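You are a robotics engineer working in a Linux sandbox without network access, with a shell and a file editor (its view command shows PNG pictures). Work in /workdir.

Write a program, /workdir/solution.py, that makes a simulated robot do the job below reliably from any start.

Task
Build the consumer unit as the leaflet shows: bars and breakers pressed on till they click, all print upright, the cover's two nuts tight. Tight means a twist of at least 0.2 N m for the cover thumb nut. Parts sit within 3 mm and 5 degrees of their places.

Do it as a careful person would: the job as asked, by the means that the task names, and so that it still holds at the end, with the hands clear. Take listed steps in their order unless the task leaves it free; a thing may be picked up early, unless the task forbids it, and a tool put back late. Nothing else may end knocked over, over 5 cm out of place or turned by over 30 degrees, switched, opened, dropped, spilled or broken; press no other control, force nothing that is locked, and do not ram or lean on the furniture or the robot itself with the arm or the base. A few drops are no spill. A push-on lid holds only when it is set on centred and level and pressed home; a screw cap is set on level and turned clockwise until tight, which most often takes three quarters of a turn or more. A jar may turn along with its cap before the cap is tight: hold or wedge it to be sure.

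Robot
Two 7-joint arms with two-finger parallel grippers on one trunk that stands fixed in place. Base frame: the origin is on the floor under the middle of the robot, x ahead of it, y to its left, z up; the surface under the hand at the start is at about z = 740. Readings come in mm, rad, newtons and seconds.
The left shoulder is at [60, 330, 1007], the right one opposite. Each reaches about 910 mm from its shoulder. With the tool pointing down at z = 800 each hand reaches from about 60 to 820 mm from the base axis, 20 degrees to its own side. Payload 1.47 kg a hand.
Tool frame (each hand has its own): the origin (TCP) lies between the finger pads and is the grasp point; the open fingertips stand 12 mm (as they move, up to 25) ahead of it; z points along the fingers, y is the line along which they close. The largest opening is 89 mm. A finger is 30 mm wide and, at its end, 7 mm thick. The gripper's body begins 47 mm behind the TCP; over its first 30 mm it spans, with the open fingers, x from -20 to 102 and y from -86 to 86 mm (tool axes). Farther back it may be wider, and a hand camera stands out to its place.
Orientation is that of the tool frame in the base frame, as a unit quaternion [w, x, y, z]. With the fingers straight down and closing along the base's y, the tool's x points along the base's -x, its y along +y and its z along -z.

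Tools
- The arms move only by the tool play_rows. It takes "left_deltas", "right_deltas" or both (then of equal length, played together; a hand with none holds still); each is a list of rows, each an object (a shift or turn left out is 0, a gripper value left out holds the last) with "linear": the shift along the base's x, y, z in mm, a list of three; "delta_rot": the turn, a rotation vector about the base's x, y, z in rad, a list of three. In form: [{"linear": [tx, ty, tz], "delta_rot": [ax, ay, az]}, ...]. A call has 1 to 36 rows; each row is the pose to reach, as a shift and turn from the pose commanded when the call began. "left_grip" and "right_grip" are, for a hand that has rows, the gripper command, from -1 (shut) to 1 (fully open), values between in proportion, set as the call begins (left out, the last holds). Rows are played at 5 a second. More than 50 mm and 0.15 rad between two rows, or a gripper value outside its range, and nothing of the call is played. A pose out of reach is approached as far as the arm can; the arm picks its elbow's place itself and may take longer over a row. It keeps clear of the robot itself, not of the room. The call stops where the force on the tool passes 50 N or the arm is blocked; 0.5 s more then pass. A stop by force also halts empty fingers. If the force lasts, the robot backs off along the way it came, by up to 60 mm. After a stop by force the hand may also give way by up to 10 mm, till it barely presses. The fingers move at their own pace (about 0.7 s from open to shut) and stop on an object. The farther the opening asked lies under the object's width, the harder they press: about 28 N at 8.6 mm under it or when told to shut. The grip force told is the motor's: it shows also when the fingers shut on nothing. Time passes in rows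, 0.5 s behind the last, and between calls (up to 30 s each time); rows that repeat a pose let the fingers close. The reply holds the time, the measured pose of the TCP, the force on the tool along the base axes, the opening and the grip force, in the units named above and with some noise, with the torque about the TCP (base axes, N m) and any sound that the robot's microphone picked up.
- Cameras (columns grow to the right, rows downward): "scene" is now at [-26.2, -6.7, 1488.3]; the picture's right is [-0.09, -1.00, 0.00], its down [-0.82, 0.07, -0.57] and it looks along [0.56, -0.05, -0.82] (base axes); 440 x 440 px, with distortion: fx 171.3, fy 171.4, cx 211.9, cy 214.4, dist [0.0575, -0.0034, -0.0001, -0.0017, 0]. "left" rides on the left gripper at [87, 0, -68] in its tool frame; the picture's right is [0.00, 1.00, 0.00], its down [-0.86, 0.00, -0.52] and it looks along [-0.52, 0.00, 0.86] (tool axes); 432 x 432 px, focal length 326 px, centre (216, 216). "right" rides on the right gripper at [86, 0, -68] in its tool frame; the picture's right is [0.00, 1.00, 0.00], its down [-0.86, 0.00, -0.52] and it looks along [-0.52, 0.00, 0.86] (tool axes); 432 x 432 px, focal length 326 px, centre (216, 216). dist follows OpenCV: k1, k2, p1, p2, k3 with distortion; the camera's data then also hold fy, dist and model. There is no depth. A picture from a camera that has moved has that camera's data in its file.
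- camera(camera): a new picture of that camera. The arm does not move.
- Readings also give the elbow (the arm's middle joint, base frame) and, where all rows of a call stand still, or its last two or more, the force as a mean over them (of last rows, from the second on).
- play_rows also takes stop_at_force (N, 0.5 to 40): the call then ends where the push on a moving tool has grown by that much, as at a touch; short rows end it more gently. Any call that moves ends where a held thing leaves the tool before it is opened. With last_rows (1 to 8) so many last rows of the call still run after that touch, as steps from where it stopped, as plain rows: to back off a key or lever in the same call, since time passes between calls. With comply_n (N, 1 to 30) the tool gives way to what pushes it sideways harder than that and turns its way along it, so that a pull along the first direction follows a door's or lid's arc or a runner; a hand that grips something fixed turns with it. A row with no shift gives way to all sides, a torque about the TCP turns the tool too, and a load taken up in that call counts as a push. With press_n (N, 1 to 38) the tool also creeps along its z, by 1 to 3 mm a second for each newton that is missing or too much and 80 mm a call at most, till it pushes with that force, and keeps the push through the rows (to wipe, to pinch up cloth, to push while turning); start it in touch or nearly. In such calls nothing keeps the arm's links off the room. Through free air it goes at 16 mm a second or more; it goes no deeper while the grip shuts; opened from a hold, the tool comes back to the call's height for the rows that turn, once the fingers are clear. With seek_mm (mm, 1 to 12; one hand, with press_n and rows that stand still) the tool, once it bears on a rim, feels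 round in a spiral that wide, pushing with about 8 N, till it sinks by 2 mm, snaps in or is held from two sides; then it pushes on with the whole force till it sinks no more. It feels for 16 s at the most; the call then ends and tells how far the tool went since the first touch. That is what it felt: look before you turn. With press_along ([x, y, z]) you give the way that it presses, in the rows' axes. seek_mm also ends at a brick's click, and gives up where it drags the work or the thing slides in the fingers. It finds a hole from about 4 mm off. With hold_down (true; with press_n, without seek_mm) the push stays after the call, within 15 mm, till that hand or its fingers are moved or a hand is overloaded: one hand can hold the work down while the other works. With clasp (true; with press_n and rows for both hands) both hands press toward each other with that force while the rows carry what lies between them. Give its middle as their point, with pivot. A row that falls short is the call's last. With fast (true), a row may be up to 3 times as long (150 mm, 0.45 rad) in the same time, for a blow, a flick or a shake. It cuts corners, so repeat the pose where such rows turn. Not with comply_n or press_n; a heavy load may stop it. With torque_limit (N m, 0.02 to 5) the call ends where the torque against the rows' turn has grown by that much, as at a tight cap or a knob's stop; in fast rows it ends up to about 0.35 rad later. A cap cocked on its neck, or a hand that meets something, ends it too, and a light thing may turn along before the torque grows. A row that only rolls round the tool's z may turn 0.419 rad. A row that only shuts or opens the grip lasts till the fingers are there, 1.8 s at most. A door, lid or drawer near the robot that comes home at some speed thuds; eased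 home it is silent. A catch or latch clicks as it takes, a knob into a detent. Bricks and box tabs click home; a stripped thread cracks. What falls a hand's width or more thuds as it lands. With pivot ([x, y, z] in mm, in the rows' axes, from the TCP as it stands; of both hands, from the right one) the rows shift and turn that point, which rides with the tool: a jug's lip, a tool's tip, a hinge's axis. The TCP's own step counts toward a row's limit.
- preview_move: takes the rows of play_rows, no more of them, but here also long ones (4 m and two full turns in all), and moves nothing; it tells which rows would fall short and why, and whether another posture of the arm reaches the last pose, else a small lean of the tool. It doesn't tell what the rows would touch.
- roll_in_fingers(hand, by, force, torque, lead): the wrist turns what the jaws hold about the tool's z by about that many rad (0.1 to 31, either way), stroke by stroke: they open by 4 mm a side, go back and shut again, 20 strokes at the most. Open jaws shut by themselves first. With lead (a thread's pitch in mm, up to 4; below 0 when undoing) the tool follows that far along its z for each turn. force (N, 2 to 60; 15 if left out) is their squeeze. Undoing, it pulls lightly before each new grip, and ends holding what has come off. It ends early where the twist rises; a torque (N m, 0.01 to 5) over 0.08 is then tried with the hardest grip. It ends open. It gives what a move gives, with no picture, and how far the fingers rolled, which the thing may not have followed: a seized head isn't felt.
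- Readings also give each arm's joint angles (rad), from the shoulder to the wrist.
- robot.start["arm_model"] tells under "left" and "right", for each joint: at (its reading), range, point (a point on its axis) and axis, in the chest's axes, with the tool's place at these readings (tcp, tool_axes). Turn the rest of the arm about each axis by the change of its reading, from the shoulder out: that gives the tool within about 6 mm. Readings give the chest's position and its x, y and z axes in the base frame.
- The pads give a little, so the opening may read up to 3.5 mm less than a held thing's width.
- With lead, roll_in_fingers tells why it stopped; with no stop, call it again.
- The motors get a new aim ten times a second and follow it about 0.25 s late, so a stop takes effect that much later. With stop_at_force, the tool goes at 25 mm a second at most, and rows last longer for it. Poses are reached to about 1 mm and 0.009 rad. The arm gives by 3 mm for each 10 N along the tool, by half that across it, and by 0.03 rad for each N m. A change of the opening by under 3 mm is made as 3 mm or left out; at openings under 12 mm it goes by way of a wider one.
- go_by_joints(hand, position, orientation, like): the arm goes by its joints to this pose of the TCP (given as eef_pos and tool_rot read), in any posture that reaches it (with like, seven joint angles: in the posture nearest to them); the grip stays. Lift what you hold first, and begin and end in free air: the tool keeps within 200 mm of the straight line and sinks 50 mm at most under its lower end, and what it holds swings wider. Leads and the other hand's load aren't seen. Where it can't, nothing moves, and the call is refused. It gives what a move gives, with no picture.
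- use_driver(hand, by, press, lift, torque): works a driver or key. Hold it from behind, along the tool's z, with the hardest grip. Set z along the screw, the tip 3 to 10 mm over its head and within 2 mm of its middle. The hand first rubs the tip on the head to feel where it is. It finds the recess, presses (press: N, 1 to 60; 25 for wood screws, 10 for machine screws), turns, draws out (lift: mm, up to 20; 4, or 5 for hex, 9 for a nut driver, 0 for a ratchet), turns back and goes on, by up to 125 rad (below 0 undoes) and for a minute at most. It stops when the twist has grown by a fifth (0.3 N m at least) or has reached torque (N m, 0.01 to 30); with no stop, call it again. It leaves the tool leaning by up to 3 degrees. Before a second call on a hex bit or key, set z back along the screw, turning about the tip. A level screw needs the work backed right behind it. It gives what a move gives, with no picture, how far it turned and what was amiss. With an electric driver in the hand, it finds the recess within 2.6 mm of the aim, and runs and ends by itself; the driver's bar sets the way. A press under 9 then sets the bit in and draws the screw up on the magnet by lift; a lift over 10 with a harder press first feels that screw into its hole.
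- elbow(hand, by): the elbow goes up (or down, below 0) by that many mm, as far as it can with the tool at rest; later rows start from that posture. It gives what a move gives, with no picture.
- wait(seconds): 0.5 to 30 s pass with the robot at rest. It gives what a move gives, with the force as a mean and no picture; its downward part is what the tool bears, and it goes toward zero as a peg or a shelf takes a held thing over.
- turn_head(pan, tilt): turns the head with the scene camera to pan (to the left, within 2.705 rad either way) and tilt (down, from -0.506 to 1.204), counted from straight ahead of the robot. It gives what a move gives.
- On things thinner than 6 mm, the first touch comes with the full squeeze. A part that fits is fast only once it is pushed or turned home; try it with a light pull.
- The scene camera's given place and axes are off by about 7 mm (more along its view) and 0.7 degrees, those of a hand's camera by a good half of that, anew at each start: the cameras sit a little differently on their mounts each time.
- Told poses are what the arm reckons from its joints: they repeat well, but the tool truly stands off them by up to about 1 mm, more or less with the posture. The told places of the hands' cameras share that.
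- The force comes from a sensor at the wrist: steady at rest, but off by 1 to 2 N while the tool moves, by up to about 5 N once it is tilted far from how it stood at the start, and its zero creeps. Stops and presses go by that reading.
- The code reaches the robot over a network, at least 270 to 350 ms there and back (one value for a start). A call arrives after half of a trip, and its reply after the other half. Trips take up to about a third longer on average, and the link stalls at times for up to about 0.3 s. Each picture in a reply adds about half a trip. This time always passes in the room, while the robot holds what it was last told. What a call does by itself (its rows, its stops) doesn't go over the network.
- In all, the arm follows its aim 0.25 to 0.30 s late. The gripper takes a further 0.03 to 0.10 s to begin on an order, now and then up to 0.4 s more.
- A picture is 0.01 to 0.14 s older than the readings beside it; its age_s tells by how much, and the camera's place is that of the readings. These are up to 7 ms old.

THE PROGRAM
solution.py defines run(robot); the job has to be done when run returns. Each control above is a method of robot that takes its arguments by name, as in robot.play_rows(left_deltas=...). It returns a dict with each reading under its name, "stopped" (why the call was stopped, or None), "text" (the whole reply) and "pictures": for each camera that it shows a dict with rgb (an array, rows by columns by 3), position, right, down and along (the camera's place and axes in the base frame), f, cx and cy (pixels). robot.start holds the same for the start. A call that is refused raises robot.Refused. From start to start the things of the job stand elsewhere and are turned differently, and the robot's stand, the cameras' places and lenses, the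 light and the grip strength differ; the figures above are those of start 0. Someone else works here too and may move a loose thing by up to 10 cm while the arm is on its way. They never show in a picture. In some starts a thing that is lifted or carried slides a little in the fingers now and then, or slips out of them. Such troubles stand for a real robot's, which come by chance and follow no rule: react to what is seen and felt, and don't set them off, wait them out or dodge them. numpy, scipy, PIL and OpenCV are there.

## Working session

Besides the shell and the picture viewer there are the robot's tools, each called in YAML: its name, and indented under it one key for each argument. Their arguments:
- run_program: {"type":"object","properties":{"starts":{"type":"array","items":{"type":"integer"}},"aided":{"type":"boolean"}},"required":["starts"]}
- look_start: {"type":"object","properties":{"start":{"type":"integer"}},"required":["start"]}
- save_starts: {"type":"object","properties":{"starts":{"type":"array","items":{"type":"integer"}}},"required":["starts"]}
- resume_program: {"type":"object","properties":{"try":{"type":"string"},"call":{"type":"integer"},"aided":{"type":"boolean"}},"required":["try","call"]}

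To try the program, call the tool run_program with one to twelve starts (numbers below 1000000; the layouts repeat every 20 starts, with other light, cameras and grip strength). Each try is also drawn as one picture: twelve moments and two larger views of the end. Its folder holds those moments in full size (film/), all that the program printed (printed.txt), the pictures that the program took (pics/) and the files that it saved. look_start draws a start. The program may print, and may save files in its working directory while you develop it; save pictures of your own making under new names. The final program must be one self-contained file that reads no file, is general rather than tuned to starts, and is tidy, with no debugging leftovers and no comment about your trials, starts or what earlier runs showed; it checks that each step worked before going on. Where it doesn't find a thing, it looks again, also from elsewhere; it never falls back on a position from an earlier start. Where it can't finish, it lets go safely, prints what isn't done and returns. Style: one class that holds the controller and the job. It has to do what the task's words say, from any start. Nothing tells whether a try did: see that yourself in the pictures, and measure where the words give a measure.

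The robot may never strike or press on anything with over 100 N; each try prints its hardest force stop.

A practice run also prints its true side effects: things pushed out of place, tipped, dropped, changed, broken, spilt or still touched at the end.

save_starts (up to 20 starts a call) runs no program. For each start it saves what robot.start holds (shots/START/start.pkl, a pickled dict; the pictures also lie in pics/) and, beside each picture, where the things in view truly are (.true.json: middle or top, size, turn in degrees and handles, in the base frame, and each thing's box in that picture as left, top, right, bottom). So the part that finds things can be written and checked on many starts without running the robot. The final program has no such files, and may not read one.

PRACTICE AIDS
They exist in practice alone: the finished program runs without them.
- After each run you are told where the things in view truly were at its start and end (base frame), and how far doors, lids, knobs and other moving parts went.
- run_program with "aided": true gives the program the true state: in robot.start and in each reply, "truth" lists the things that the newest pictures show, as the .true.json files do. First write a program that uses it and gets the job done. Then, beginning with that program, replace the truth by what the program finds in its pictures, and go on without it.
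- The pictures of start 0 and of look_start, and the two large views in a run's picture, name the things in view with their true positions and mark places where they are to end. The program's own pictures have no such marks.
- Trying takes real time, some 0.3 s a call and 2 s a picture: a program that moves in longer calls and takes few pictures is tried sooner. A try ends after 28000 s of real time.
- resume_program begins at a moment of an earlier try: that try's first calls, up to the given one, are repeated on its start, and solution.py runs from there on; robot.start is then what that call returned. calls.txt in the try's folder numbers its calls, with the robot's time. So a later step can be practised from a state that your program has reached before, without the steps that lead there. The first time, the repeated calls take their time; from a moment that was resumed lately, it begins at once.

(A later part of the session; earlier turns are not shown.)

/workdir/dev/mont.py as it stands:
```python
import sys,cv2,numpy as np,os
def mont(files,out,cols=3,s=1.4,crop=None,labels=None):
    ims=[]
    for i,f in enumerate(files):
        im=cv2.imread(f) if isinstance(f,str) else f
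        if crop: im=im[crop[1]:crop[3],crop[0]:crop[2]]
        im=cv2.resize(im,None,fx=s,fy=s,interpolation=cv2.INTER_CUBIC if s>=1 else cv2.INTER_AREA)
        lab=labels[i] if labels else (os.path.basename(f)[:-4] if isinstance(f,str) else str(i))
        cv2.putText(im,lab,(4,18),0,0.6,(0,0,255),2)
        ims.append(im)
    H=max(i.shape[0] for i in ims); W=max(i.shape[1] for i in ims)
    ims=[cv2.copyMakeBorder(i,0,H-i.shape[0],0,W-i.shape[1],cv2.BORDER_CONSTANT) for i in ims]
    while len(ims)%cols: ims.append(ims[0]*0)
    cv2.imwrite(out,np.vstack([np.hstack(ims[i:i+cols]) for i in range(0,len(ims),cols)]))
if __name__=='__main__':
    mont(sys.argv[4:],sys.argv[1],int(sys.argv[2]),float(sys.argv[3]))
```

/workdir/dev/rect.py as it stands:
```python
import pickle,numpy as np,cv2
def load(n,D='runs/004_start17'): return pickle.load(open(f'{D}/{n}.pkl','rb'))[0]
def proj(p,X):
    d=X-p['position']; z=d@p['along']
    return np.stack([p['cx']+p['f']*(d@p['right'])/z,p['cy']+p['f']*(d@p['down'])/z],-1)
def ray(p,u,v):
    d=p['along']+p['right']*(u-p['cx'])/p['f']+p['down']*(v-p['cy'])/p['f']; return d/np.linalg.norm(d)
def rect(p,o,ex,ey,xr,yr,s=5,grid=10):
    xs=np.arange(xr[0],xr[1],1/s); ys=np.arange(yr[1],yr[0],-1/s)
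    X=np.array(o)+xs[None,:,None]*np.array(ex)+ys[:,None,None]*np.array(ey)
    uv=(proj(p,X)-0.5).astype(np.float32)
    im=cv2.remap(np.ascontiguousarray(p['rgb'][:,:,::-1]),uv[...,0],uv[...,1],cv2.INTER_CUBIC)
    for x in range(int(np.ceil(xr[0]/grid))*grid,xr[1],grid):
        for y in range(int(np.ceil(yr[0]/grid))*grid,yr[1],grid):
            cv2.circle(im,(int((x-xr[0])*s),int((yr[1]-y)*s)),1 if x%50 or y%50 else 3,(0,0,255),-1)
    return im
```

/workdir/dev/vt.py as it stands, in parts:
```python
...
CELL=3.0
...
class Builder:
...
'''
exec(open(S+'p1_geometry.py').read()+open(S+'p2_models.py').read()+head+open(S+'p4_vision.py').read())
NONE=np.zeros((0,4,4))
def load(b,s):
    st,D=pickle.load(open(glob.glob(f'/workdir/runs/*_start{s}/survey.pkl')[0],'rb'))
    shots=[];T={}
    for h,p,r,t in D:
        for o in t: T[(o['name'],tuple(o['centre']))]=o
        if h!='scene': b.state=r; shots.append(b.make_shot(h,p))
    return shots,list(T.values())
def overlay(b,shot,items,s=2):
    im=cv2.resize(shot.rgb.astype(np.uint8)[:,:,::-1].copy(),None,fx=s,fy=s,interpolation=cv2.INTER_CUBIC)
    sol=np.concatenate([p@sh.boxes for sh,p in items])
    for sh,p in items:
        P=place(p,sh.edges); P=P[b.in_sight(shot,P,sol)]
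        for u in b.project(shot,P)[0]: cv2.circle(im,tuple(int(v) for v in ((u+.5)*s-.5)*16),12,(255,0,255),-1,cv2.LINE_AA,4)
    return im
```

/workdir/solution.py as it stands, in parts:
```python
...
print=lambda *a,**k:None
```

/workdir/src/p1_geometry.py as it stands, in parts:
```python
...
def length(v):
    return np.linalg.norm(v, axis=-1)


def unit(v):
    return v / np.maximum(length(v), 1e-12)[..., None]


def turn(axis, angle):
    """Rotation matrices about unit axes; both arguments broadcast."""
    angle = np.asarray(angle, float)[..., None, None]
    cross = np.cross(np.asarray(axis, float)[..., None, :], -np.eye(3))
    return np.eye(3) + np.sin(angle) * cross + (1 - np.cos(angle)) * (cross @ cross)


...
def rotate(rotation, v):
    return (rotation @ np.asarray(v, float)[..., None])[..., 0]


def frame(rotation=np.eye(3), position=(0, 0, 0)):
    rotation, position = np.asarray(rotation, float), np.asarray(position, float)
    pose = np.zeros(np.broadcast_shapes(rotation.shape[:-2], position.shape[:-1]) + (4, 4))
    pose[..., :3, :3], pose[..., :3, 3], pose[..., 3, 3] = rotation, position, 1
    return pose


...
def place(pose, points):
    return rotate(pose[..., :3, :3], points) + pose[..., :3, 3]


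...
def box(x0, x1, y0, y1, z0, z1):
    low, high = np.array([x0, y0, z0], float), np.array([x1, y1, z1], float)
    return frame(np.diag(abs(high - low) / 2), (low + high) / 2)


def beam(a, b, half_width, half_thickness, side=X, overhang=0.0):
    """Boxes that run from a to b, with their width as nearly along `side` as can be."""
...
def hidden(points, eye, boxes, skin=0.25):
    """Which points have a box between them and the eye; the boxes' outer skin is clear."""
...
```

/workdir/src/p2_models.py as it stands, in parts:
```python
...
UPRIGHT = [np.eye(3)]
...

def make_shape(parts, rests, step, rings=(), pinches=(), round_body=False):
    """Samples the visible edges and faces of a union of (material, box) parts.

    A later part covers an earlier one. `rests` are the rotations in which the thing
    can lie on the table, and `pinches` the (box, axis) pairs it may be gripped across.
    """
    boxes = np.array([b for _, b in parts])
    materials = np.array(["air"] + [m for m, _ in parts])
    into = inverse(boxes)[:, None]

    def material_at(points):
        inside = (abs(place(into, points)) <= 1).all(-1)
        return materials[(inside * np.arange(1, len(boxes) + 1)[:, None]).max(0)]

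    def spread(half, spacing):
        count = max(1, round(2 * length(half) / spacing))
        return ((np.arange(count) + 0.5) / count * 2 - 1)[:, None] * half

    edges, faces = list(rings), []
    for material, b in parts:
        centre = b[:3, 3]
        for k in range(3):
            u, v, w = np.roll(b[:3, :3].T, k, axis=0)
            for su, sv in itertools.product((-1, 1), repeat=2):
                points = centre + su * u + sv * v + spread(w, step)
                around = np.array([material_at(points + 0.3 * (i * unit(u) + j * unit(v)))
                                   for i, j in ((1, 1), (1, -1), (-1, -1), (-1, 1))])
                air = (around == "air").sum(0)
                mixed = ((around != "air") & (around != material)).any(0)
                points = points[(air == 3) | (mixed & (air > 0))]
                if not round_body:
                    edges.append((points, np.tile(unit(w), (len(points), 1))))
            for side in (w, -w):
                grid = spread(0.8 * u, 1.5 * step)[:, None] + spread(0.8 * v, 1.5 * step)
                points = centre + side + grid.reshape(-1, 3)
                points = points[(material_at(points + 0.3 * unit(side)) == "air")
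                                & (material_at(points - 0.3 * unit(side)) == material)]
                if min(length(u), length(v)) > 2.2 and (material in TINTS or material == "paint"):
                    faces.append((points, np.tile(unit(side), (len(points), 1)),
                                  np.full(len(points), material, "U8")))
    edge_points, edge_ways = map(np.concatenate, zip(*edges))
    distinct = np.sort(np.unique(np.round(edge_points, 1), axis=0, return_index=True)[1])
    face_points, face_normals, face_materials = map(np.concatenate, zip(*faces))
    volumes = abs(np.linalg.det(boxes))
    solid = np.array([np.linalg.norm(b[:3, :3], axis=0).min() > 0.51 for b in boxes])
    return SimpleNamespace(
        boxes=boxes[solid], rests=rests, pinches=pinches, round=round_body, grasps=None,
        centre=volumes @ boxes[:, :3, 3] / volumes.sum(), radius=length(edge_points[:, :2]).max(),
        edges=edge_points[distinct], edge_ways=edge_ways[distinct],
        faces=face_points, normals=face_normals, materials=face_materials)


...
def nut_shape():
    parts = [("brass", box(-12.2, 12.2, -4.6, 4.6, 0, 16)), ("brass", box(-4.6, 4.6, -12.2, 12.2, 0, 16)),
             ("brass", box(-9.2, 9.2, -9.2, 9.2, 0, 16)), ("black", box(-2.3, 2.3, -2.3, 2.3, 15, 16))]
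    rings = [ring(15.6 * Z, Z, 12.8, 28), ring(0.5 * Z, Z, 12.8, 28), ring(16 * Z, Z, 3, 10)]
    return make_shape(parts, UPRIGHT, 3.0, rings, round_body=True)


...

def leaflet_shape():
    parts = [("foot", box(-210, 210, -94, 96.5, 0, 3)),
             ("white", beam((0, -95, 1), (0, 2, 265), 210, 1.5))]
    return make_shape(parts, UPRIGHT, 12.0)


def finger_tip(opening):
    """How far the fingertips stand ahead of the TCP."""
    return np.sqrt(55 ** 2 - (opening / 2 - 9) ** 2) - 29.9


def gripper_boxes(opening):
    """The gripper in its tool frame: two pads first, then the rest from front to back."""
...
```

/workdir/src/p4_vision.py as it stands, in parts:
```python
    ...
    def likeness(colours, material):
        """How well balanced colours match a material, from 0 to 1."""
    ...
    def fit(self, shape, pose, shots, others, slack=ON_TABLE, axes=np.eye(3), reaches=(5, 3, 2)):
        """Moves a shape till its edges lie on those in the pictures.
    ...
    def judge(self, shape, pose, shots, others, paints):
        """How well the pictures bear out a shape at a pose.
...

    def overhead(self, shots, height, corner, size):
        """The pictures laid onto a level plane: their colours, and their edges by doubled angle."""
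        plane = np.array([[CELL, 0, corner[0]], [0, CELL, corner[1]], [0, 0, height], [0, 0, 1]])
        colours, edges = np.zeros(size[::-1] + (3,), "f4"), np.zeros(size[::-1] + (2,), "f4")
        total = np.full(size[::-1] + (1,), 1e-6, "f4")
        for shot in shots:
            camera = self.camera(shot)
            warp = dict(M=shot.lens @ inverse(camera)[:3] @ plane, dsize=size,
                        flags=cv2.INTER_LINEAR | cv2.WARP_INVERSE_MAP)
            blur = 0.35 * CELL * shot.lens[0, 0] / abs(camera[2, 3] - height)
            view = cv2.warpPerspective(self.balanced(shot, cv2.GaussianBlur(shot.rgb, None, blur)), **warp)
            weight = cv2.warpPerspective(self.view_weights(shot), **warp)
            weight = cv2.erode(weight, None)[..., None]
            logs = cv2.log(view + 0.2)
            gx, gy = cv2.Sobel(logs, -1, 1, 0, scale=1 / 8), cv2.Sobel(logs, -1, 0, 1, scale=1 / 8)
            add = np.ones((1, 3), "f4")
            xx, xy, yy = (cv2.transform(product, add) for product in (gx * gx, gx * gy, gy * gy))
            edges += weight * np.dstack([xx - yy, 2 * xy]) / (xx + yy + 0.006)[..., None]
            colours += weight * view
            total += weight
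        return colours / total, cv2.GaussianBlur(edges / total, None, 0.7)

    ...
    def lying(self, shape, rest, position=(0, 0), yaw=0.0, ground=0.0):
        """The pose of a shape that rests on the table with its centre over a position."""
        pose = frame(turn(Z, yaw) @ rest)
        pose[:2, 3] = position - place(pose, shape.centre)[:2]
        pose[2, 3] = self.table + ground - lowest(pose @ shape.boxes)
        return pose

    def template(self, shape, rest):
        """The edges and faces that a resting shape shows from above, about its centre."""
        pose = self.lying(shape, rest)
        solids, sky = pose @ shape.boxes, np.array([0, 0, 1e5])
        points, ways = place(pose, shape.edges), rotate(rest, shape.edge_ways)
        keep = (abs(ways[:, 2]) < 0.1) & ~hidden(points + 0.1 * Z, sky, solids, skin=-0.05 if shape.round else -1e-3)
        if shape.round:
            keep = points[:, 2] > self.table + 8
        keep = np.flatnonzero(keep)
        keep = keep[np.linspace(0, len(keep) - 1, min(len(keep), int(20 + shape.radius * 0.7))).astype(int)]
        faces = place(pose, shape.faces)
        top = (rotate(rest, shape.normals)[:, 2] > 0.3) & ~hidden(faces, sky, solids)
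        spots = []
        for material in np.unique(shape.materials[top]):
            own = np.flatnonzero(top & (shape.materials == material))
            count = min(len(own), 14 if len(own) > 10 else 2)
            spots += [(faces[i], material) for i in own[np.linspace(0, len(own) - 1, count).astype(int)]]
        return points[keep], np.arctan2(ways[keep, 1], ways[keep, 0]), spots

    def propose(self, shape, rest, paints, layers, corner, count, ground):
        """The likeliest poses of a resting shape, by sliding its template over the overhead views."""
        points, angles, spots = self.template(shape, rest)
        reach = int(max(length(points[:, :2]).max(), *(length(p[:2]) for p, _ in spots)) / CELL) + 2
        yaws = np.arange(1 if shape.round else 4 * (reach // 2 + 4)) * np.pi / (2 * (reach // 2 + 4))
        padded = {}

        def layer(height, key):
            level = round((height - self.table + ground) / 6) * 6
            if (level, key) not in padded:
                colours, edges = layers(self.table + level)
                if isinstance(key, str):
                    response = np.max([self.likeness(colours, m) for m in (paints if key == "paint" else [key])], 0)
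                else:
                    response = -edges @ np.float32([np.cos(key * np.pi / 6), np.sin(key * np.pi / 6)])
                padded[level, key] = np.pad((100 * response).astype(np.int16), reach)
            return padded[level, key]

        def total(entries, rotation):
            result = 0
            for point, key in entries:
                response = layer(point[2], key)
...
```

View /workdir/v/a.png

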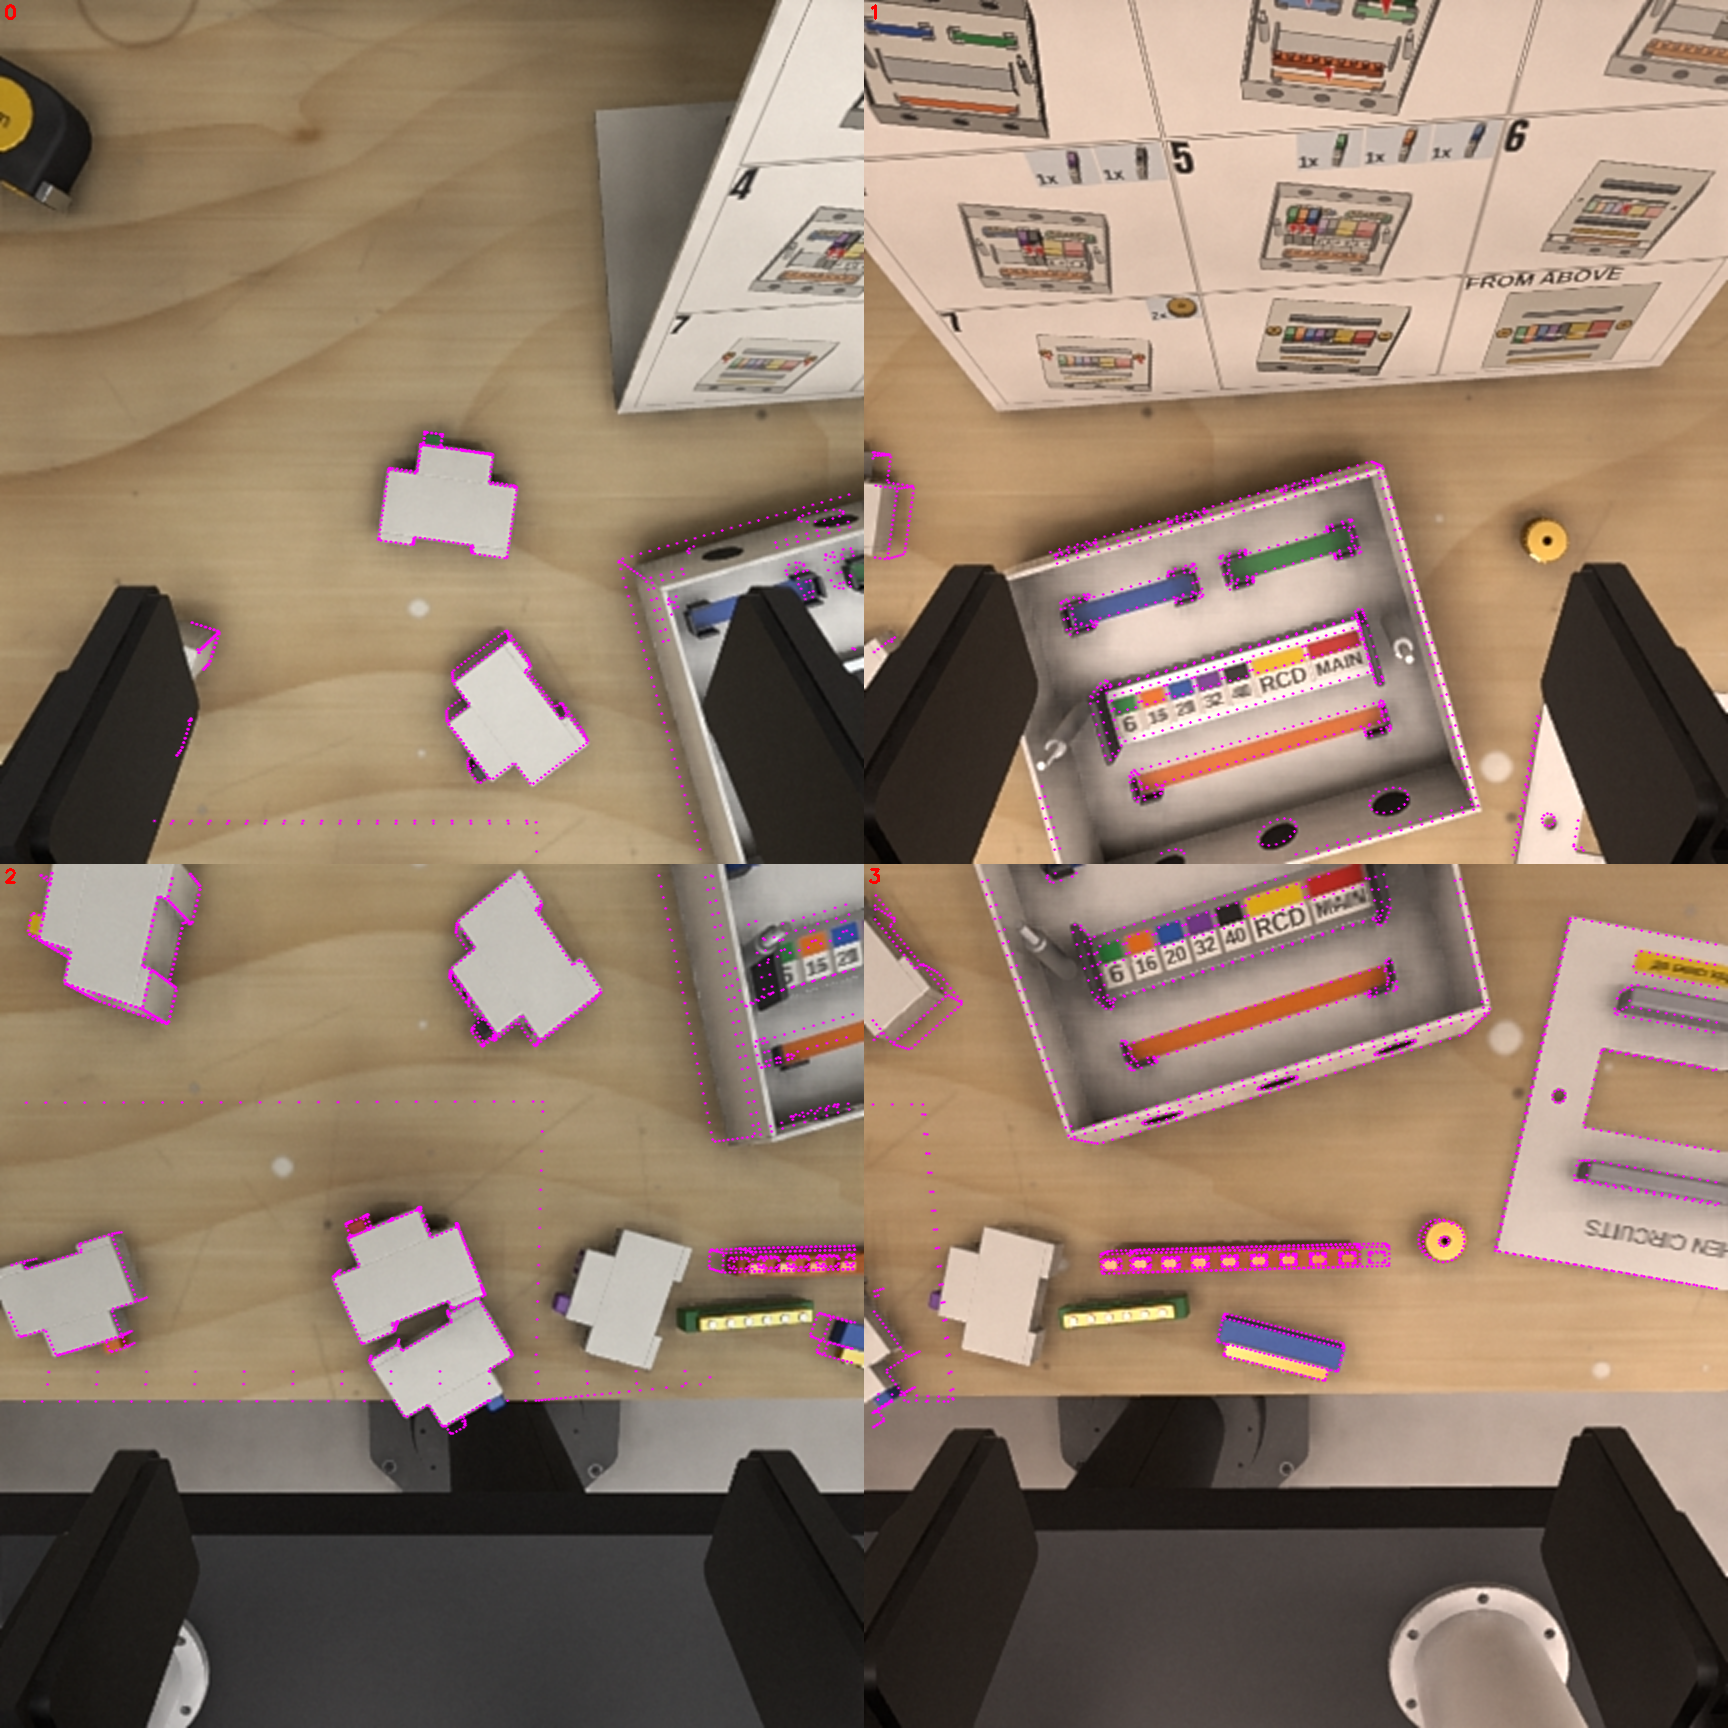

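```bash
cd /workdir/dev; cat > t2.py <<'E'
from vt import *
import rect
b=Builder(); sh=b.shapes['leaflet']
from scipy.optimize import least_squares
ims=[]
for s in (31,35,24):
    shots,T=load(b,s); t=[o for o in T if o['name']=='leaflet'][0]; print(t)
    p=frame(turn(Z,np.radians(t['yaw'])),t['centre'][:2]+[740])
    ims+=[overlay(b,shots[i],[(sh,p)],1.3) for i in ((1,5,6) if s==31 else (2,1,5))]
mont(ims,'/workdir/v/a.png',3,1)
E
python3 t2.py
```

```text
{'name': 'leaflet', 'centre': [823.0, -217.0, 873.0], 'size': [420.0, 193.0, 265.0], 'yaw': -86.0, 'tilt': 0, 'foot_top_z': [740.0, 1005.0]}
{'name': 'leaflet', 'centre': [823.0, 125.0, 873.0], 'size': [420.0, 193.0, 265.0], 'yaw': -80.0, 'tilt': 0, 'foot_top_z': [740.0, 1005.0]}
{'name': 'leaflet', 'centre': [782.0, -37.0, 873.0], 'size': [420.0, 193.0, 265.0], 'yaw': -91.0, 'tilt': 0, 'foot_top_z': [740.0, 1005.0]}
```

View /workdir/v/a.png

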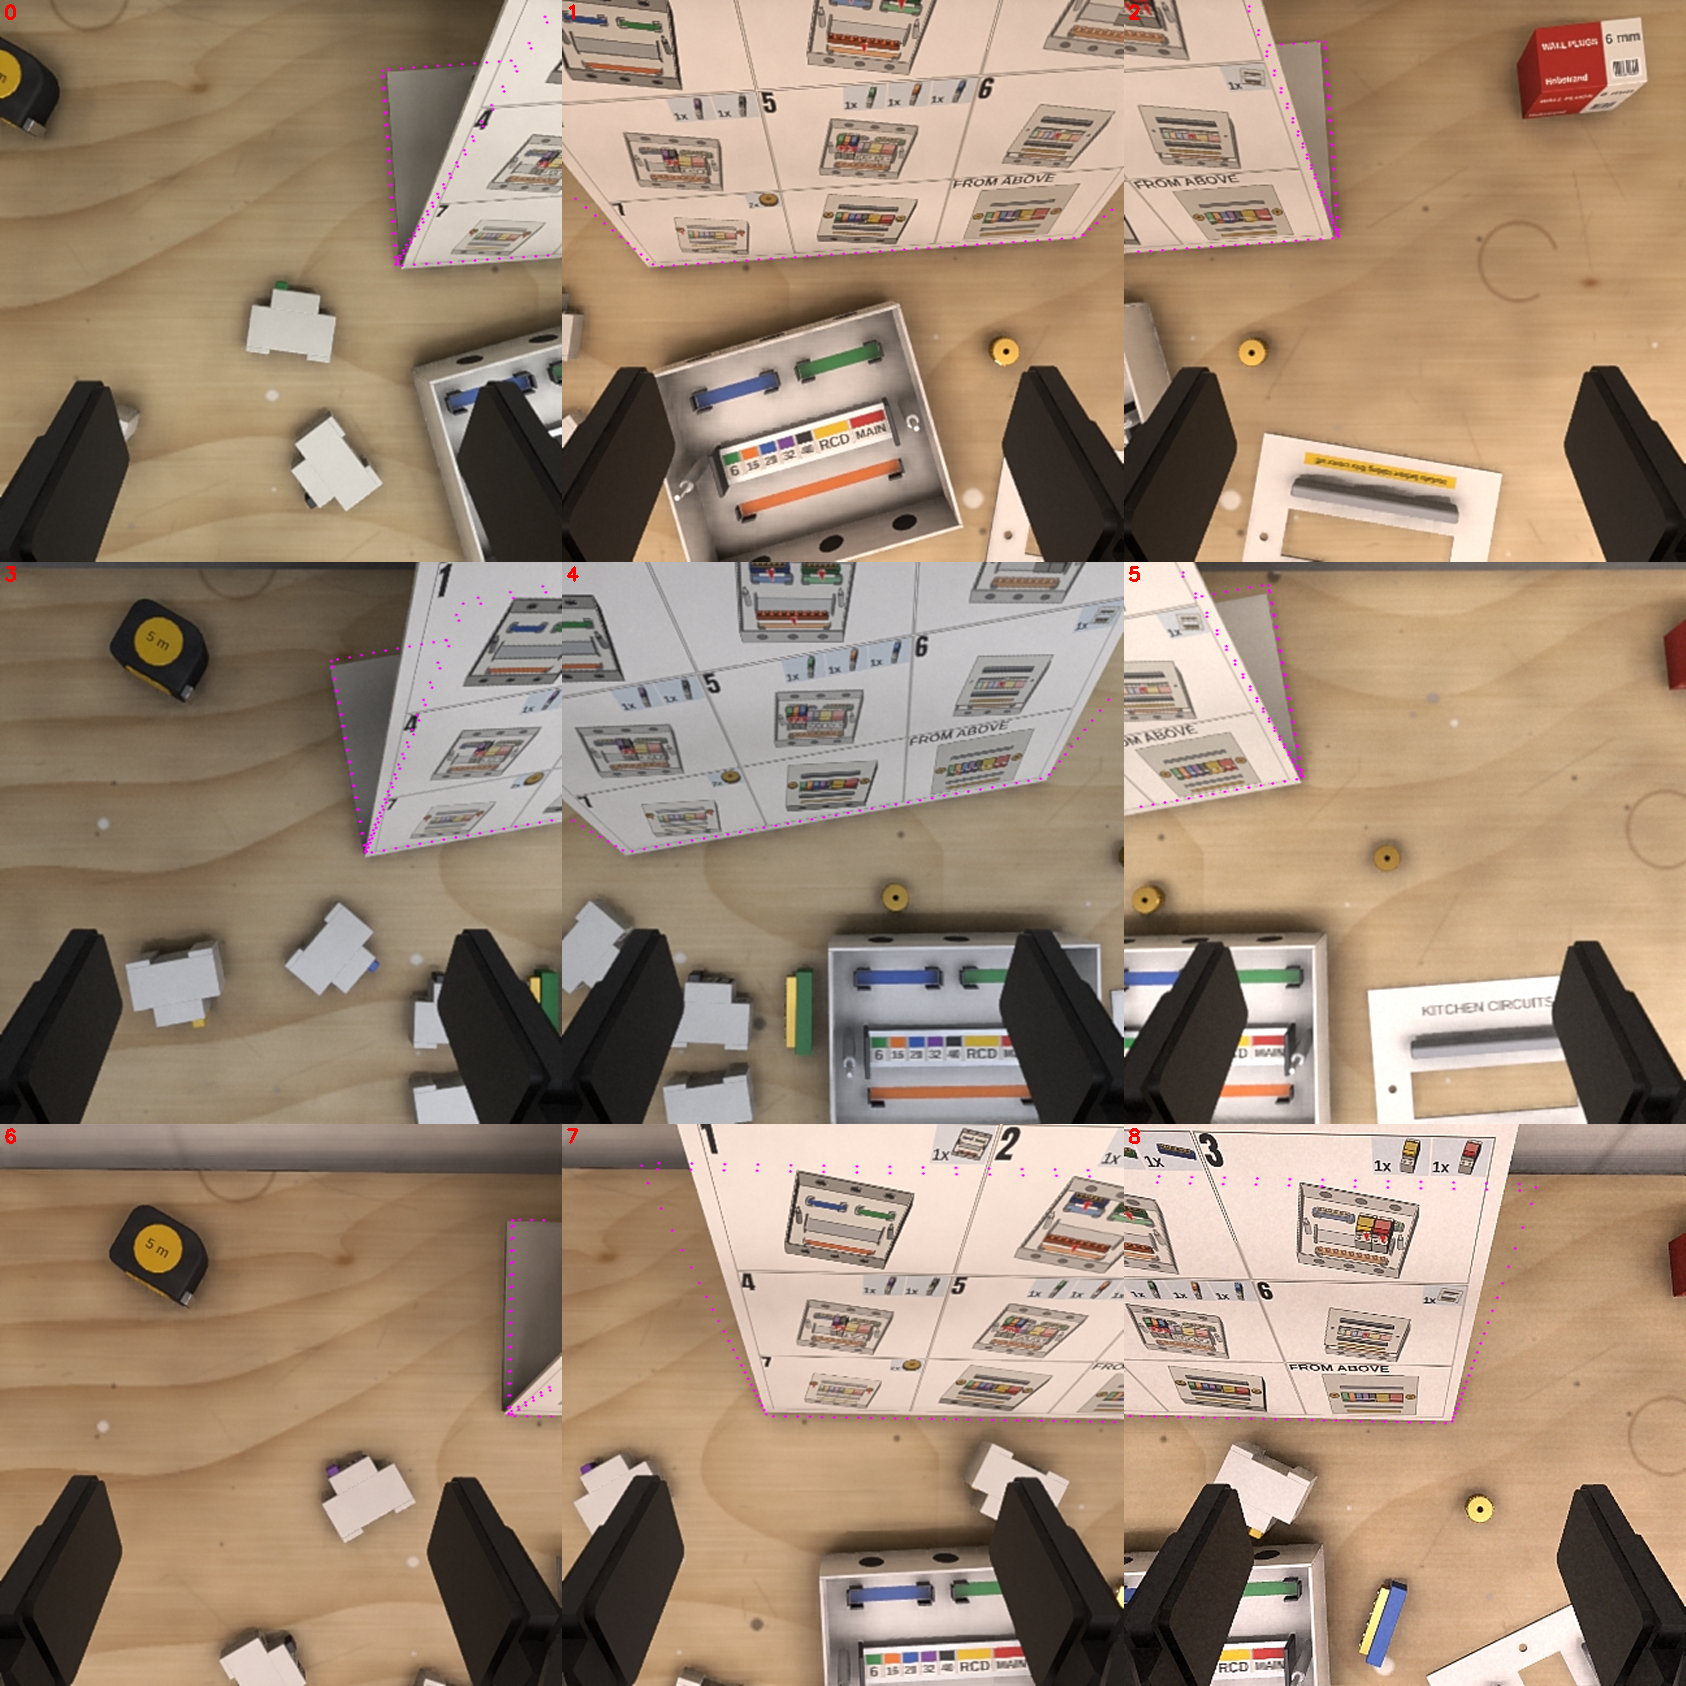

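```bash
cd /workdir/src && df -h /workdir | tail -1 && python3 - <<'E'
s=open('p2_models.py').read()
s=s.replace('''    parts = [("foot", box(-210, 210, -94, 96.5, 0, 3)),
             ("white", beam((0, -95, 1), (0, 2, 265), 210, 1.5))]''','''    parts = [("foot", box(-210.5, 210.5, -94, 96.5, 0, 2)),
             ("white", beam((0, -95.5, 1), (0, 92, 264), 210, 1))]''')
open('p2_models.py','w').write(s)
s=open('p4_vision.py').read()
s=s.replace('def overhead(self, shots, height, corner, size):','def overhead(self, shots, height, area, cell):')
s=s.replace('''        plane = np.array([[CELL, 0, corner[0]], [0, CELL, corner[1]], [0, 0, height], [0, 0, 1]])
''','''        plane = np.array([[cell, 0, area[0, 0]], [0, cell, area[0, 1]], [0, 0, height], [0, 0, 1]])
        size = tuple(int(n) + 1 for n in (area[1] - area[0]) / cell)
''')
s=s.replace('0.35 * CELL','0.35 * cell')
a=s.index('    def template(self')
s=s[:a]+'''    def template(self, shape, rest):
        """The level edges and the faces that a resting shape shows from above, about its centre."""
        def some(mask, count):
            own = np.flatnonzero(mask)
            return own[np.linspace(0, len(own) - 1, min(len(own), count)).astype(int)]

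        pose = self.lying(shape, rest)
        solids, sky = pose @ shape.boxes, np.array([0, 0, 1e5])
        points, ways = place(pose, shape.edges), rotate(rest, shape.edge_ways)
        level = (abs(ways[:, 2]) < 0.1) & (points[:, 2] < self.table + 100)
        if shape.round:
            level &= points[:, 2] > self.table + 8
        else:
            level &= ~hidden(points + 0.1 * Z, sky, solids, skin=-0.01)
        level = some(level, min(90, int(20 + 0.7 * shape.radius)))
        faces = place(pose, shape.faces)
        top = (rotate(rest, shape.normals)[:, 2] > 0.3) & (faces[:, 2] < self.table + 100)
        top &= ~hidden(faces, sky, solids)
        spots = [[(faces[i], m) for i in some(top & (shape.materials == m), 14)]
                 for m in np.unique(shape.materials[top])]
        return points[level], np.arctan2(ways[level, 1], ways[level, 0]), sum(spots, [])

    def propose(self, shape, rest, paints, views, area, count, ground):
        """The likeliest poses of a resting shape, by sliding its template over overhead views."""
        cell = 3.0 if shape.radius < 100 else 6.0
        points, angles, spots = self.template(shape, rest)
        reach = int(max(length(points[:, :2]).max(), *(length(p[:2]) for p, _ in spots)) / cell) + 2
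        turns = 1 if shape.round else 4 * (reach // 2 + 4)
        responses = {}

        def response(height, key):
            level = round((height - self.table + ground) / 6) * 6
            if (level, key) not in responses:
                colours, edges = views(self.table + level, cell)
                if isinstance(key, str):
                    match = np.max([self.likeness(colours, m) for m in (paints if key == "paint" else [key])], 0)
                else:
                    match = -edges @ np.float32([np.cos(key * np.pi / 6), np.sin(key * np.pi / 6)])
                responses[level, key] = np.pad((100 * match).astype(np.int16), reach)
            return responses[level, key]

        def mean(entries, rotation):
            total = 0
            for point, key in entries:
                layer = response(point[2], key)
                i, j = np.round(rotation[:2] @ point / cell).astype(int) + reach
                total = total + layer[j:j + len(layer) - 2 * reach, i:i + layer.shape[1] - 2 * reach]
            return np.maximum(total, 0) * np.float32(0.01 / len(entries))

        best, best_yaw = -1, 0
        for yaw in np.arange(turns) * 2 * np.pi / turns:
            bins = (np.round((angles + yaw) * 12 / np.pi).astype(int) % 12).tolist()
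            score = mean(list(zip(points, bins)), turn(Z, yaw)) * mean(spots, turn(Z, yaw))
            best_yaw = np.where(score > best, np.float32(yaw), best_yaw)
            best = np.maximum(best, score)
        rows, columns = np.nonzero((best == cv2.dilate(best, np.ones((9, 9), np.uint8))) & (best > 0.04))
        order = np.argsort(-best[rows, columns])[:count]
        return [self.lying(shape, rest, area[0] + cell * np.array([i, j]), best_yaw[j, i], ground)
                for j, i in zip(rows[order], columns[order])]

'''
open('p4_vision.py','w').write(s)
E
cd /workdir/dev; cat > t1.py <<'E'
from vt import *
import functools
b=Builder()
area=np.array([[150,-780.],[1100,700]])
for s in range(20,40):
  shots,T=load(b,s)
  views=functools.lru_cache(None)(lambda h,c:b.overhead(shots,h,area,c))
  print(s,end=' ')
  for nm,tn in (('leaflet','leaflet'),('base','consumer unit base')):
    sh=b.shapes[nm]; t=time.time(); P=b.propose(sh,sh.rests[0],[None],views,area,6,0); R=[]
    tr=[o for o in T if o['name']==tn][0]
    for p in P:
        p=b.fit(sh,p,shots,NONE,reaches=(8,5,3,2)); share,e,m=b.judge(sh,p,shots,NONE,[None])
        R.append((e*m[None],e,share,length(p[:2,3]-tr['centre'][:2]),(np.degrees(np.arctan2(p[1,0],p[0,0]))-tr['yaw']+180)%360-180))
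    R.sort(reverse=True)
    print(nm,' | '.join('%.2f e%.2f sh%.2f d%.0f a%.0f'%r for r in R[:2]),'t%.1f'%(time.time()-t),end='    ')
  print()
E
python3 t1.py
```

```text
/dev/vda        252G  1.8G   80G   3% /
20 leaflet 0.23 e0.37 sh0.31 d352 a-6 | 0.20 e0.41 sh0.43 d315 a171 t0.5    base 0.49 e0.63 sh0.71 d3 a-0 | 0.01 e0.28 sh1.00 d109 a180 t0.5    
21 leaflet 0.48 e0.57 sh0.42 d3 a-1 | 0.23 e0.34 sh0.55 d191 a105 t0.4    base 0.55 e0.72 sh0.74 d3 a-1 | 0.01 e0.24 sh0.96 d166 a-108 t0.4    
22 leaflet 0.28 e0.45 sh0.60 d4 a180 | 0.21 e0.31 sh0.66 d39 a180 t0.4    base 0.40 e0.61 sh1.00 d2 a-0 | 0.03 e0.33 sh1.00 d56 a-180 t0.5    
23 leaflet 0.20 e0.41 sh0.68 d2 a-179 | 0.14 e0.34 sh0.32 d318 a7 t0.4    base 0.36 e0.59 sh0.72 d4 a0 | 0.01 e0.28 sh1.00 d108 a180 t0.5    
24 leaflet 0.10 e0.28 sh0.66 d623 a-63 | 0.06 e0.19 sh0.57 d333 a178 t0.4    base 0.30 e0.49 sh0.97 d2 a0 | 0.02 e0.29 sh0.95 d51 a179 t0.5    
25 leaflet 0.34 e0.51 sh0.35 d3 a0 | 0.25 e0.33 sh0.47 d592 a-94 t0.4    base 0.24 e0.42 sh0.67 d3 a0 | 0.01 e0.19 sh0.90 d119 a-19 t0.5    
26 leaflet 0.16 e0.45 sh0.48 d344 a-172 | 0.11 e0.25 sh0.56 d552 a-88 t0.4    base 0.15 e0.39 sh0.77 d2 a-2 | 0.02 e0.26 sh0.93 d57 a2 t0.5    
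27 leaflet 0.07 e0.16 sh0.63 d573 a2 | 0.00 e0.00 sh0.00 d645 a2 t0.4    base 0.45 e0.64 sh0.80 d5 a1 | 0.02 e0.26 sh0.78 d56 a-179 t0.5    
28 leaflet 0.06 e0.17 sh0.62 d623 a8 | 0.00 e0.00 sh0.00 d729 a8 t0.4    base 0.48 e0.63 sh0.73 d5 a-0 | 0.01 e0.18 sh0.79 d108 a179 t0.4    
29 leaflet 0.22 e0.33 sh0.28 d122 a0 | 0.16 e0.36 sh0.51 d627 a-70 t0.4    base 0.57 e0.69 sh0.84 d4 a-0 | 0.03 e0.29 sh1.00 d61 a2 t0.5    
30 leaflet 0.16 e0.42 sh0.57 d3 a-180 | 0.11 e0.39 sh0.52 d499 a-145 t0.4    base 0.43 e0.66 sh0.97 d3 a-0 | 0.01 e0.29 sh0.97 d112 a178 t0.5    
31 leaflet 0.41 e0.54 sh0.39 d842 a176 | 0.37 e0.49 sh0.46 d876 a176 t0.8    base 0.30 e0.53 sh0.87 d4 a0 | 0.01 e0.22 sh0.98 d109 a176 t0.5    
32 leaflet 0.26 e0.51 sh0.40 d846 a173 | 0.21 e0.42 sh0.46 d880 a173 t0.4    base 0.36 e0.59 sh0.81 d6 a0 | 0.02 e0.29 sh0.86 d53 a-1 t0.4    
33 leaflet 0.12 e0.14 sh0.43 d719 a180 | 0.10 e0.12 sh0.44 d729 a-179 t0.4    base 0.60 e0.80 sh0.92 d2 a0 | 0.03 e0.36 sh0.99 d55 a-179 t0.5    
34 leaflet 0.42 e0.56 sh0.38 d766 a-180 | 0.19 e0.27 sh0.63 d702 a0 t0.4    base 0.34 e0.58 sh0.78 d5 a0 | 0.01 e0.31 sh0.85 d77 a2 t0.5    
35 leaflet 0.30 e0.31 sh0.70 d6 a179 | 0.19 e0.32 sh0.41 d382 a-6 t0.8    base 0.42 e0.62 sh0.73 d4 a-0 | 0.01 e0.24 sh1.00 d114 a179 t0.5    
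36 leaflet 0.26 e0.43 sh0.44 d7 a-0 | 0.06 e0.16 sh0.39 d495 a42 t0.4    base 0.44 e0.59 sh0.92 d7 a0 | 0.01 e0.25 sh1.00 d111 a175 t0.4    
37 leaflet 0.15 e0.34 sh0.40 d521 a-3 | 0.15 e0.29 sh0.33 d331 a-7 t0.4    base 0.29 e0.48 sh0.79 d9 a1 | 0.01 e0.25 sh0.85 d109 a-179 t0.5    
38 leaflet 0.07 e0.23 sh0.61 d579 a-86 | 0.06 e0.30 sh0.46 d356 a178 t0.4    base 0.43 e0.61 sh0.70 d1 a-0 | 0.03 e0.32 sh0.92 d60 a1 t0.5    
39 leaflet 0.11 e0.29 sh0.57 d32 a179 | 0.08 e0.23 sh0.57 d563 a-2 t0.4    base 0.46 e0.69 sh0.63 d4 a-0 | 0.02 e0.27 sh0.73 d47 a-176 t0.4    
```

```bash
cd /workdir/src && python3 - <<'E'
s=open('p2_models.py').read()
s=s.replace('''def make_shape(parts, rests, step, rings=(), pinches=(), round_body=False):
    """Samples the visible edges and faces of a union of (material, box) parts.

    A later part covers an earlier one. `rests` are the rotations in which the thing
    can lie on the table, and `pinches` the (box, axis) pairs it may be gripped across.
    """''','''def line(a, b, count):
    """Points on a straight edge and its direction at each."""
    points = np.linspace(a, b, count)
    return points, np.tile(unit(points[-1] - points[0]), (count, 1))


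def make_shape(parts, rests, step, marks=(), pinches=(), box_edges=True, yaws=(-np.pi, np.pi)):
    """Samples the visible edges and faces of a union of (material, box) parts.

    A later part covers an earlier one, and parts 1 mm thin are only paint. `marks` are
    further edges, `rests` the rotations in which the thing can lie on the table, and
    `pinches` the (box, axis) pairs that it may be gripped across.
    """''')
s=s.replace("edges, faces = list(rings), []","edges, faces = list(marks), []")
s=s.replace("if not round_body:","if box_edges:")
s=s.replace("round=round_body, grasps=None","yaws=yaws, box_edges=box_edges, grasps=None")
s=s.replace("return make_shape(parts, UPRIGHT, 3.0, rings, round_body=True)","return make_shape(parts, UPRIGHT, 3.0, rings, box_edges=False, yaws=(0, 0))")
a=s.index('def leaflet_shape'); b=s.index('def finger_tip')
s=s[:a]+'''def leaflet_shape():
    """A board that faces the robot and leans back over its foot, with bare table before it."""
    parts = [("wood", box(-260, 260, -125, -100, -0.9, 0)), ("foot", box(-210, 210, -94, 96.5, 0, 2)),
             ("white", beam((0, -95, 1), (0, 93, 264), 210, 1))]
    parts += [("wood", box(s * 215, s * 260, -100, 0, -0.9, 0)) for s in (-1, 1)]
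    marks = [line((-208, -96.5, 1), (208, -96.5, 1), 50)]
    for x in (-210.3, 210.3):
        marks += [line((x, -90, 2), (x, 94, 2), 20), line((x, -93, 6), (x, 90, 262), 30)]
    return make_shape(parts, UPRIGHT, 12.0, marks, box_edges=False, yaws=(-2.6, -0.5))


'''+s[b:]
open('p2_models.py','w').write(s)
s=open('p4_vision.py').read()
s=s.replace('''        if shape.round:
            level &= points[:, 2] > self.table + 8
        else:
            level''','''        if shape.box_edges:
            level''')
s=s.replace("        turns = 1 if shape.round else 4 * (reach // 2 + 4)\n","")
s=s.replace("for yaw in np.arange(turns) * 2 * np.pi / turns:","for yaw in np.arange(shape.yaws[0], shape.yaws[1] + 1e-6, np.pi / (reach + 8)):")
open('p4_vision.py','w').write(s)
E
cd ../dev; sed -i "s/(('leaflet','leaflet'),('base','consumer unit base'))/(('leaflet','leaflet'),)/" t1.py; python3 t1.py
```

```text
20 leaflet 0.48 e0.62 sh0.55 d7 a-0 | 0.24 e0.42 sh0.61 d351 a-6 t0.4    
21 leaflet 0.49 e0.64 sh0.65 d3 a-1 | 0.20 e0.36 sh0.58 d352 a12 t0.4    
22 leaflet 0.40 e0.52 sh0.58 d4 a1 | 0.23 e0.37 sh0.62 d358 a7 t0.4    
23 leaflet 0.44 e0.67 sh0.63 d5 a0 | 0.25 e0.44 sh0.65 d562 a10 t0.4    
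24 leaflet 0.34 e0.60 sh0.58 d4 a-0 | 0.21 e0.44 sh0.58 d540 a28 t0.4    
25 leaflet 0.42 e0.54 sh0.57 d3 a0 | 0.16 e0.35 sh0.54 d359 a8 t0.4    
26 leaflet 0.34 e0.57 sh0.60 d7 a0 | 0.29 e0.53 sh0.63 d597 a4 t0.3    
27 leaflet 0.36 e0.54 sh0.59 d7 a-0 | 0.24 e0.50 sh0.65 d620 a2 t0.3    
28 leaflet 0.47 e0.69 sh0.55 d5 a-0 | 0.30 e0.54 sh0.64 d626 a14 t0.3    
29 leaflet 0.30 e0.41 sh0.61 d14 a0 | 0.23 e0.33 sh0.65 d107 a0 t0.4    
30 leaflet 0.43 e0.77 sh0.64 d3 a-0 | 0.21 e0.47 sh0.62 d554 a35 t0.3    
31 leaflet 0.28 e0.62 sh0.65 d5 a-0 | 0.18 e0.46 sh0.67 d529 a-14 t0.3    
32 leaflet 0.32 e0.57 sh0.64 d5 a-1 | 0.19 e0.35 sh0.60 d437 a51 t0.3    
33 leaflet 0.53 e0.68 sh0.58 d5 a-0 | 0.33 e0.51 sh0.48 d103 a-0 t0.3    
34 leaflet 0.34 e0.48 sh0.55 d4 a-0 | 0.21 e0.43 sh0.68 d589 a-43 t0.3    
35 leaflet 0.50 e0.62 sh0.67 d4 a-0 | 0.28 e0.42 sh0.62 d317 a-9 t0.4    
36 leaflet 0.42 e0.55 sh0.65 d7 a-0 | 0.18 e0.30 sh0.63 d345 a5 t0.4    
37 leaflet 0.37 e0.47 sh0.65 d5 a-2 | 0.20 e0.33 sh0.61 d332 a-6 t0.4    
38 leaflet 0.29 e0.64 sh0.58 d4 a1 | 0.16 e0.42 sh0.65 d480 a5 t0.4    
39 leaflet 0.39 e0.68 sh0.64 d1 a0 | 0.15 e0.37 sh0.55 d319 a14 t0.3    
```

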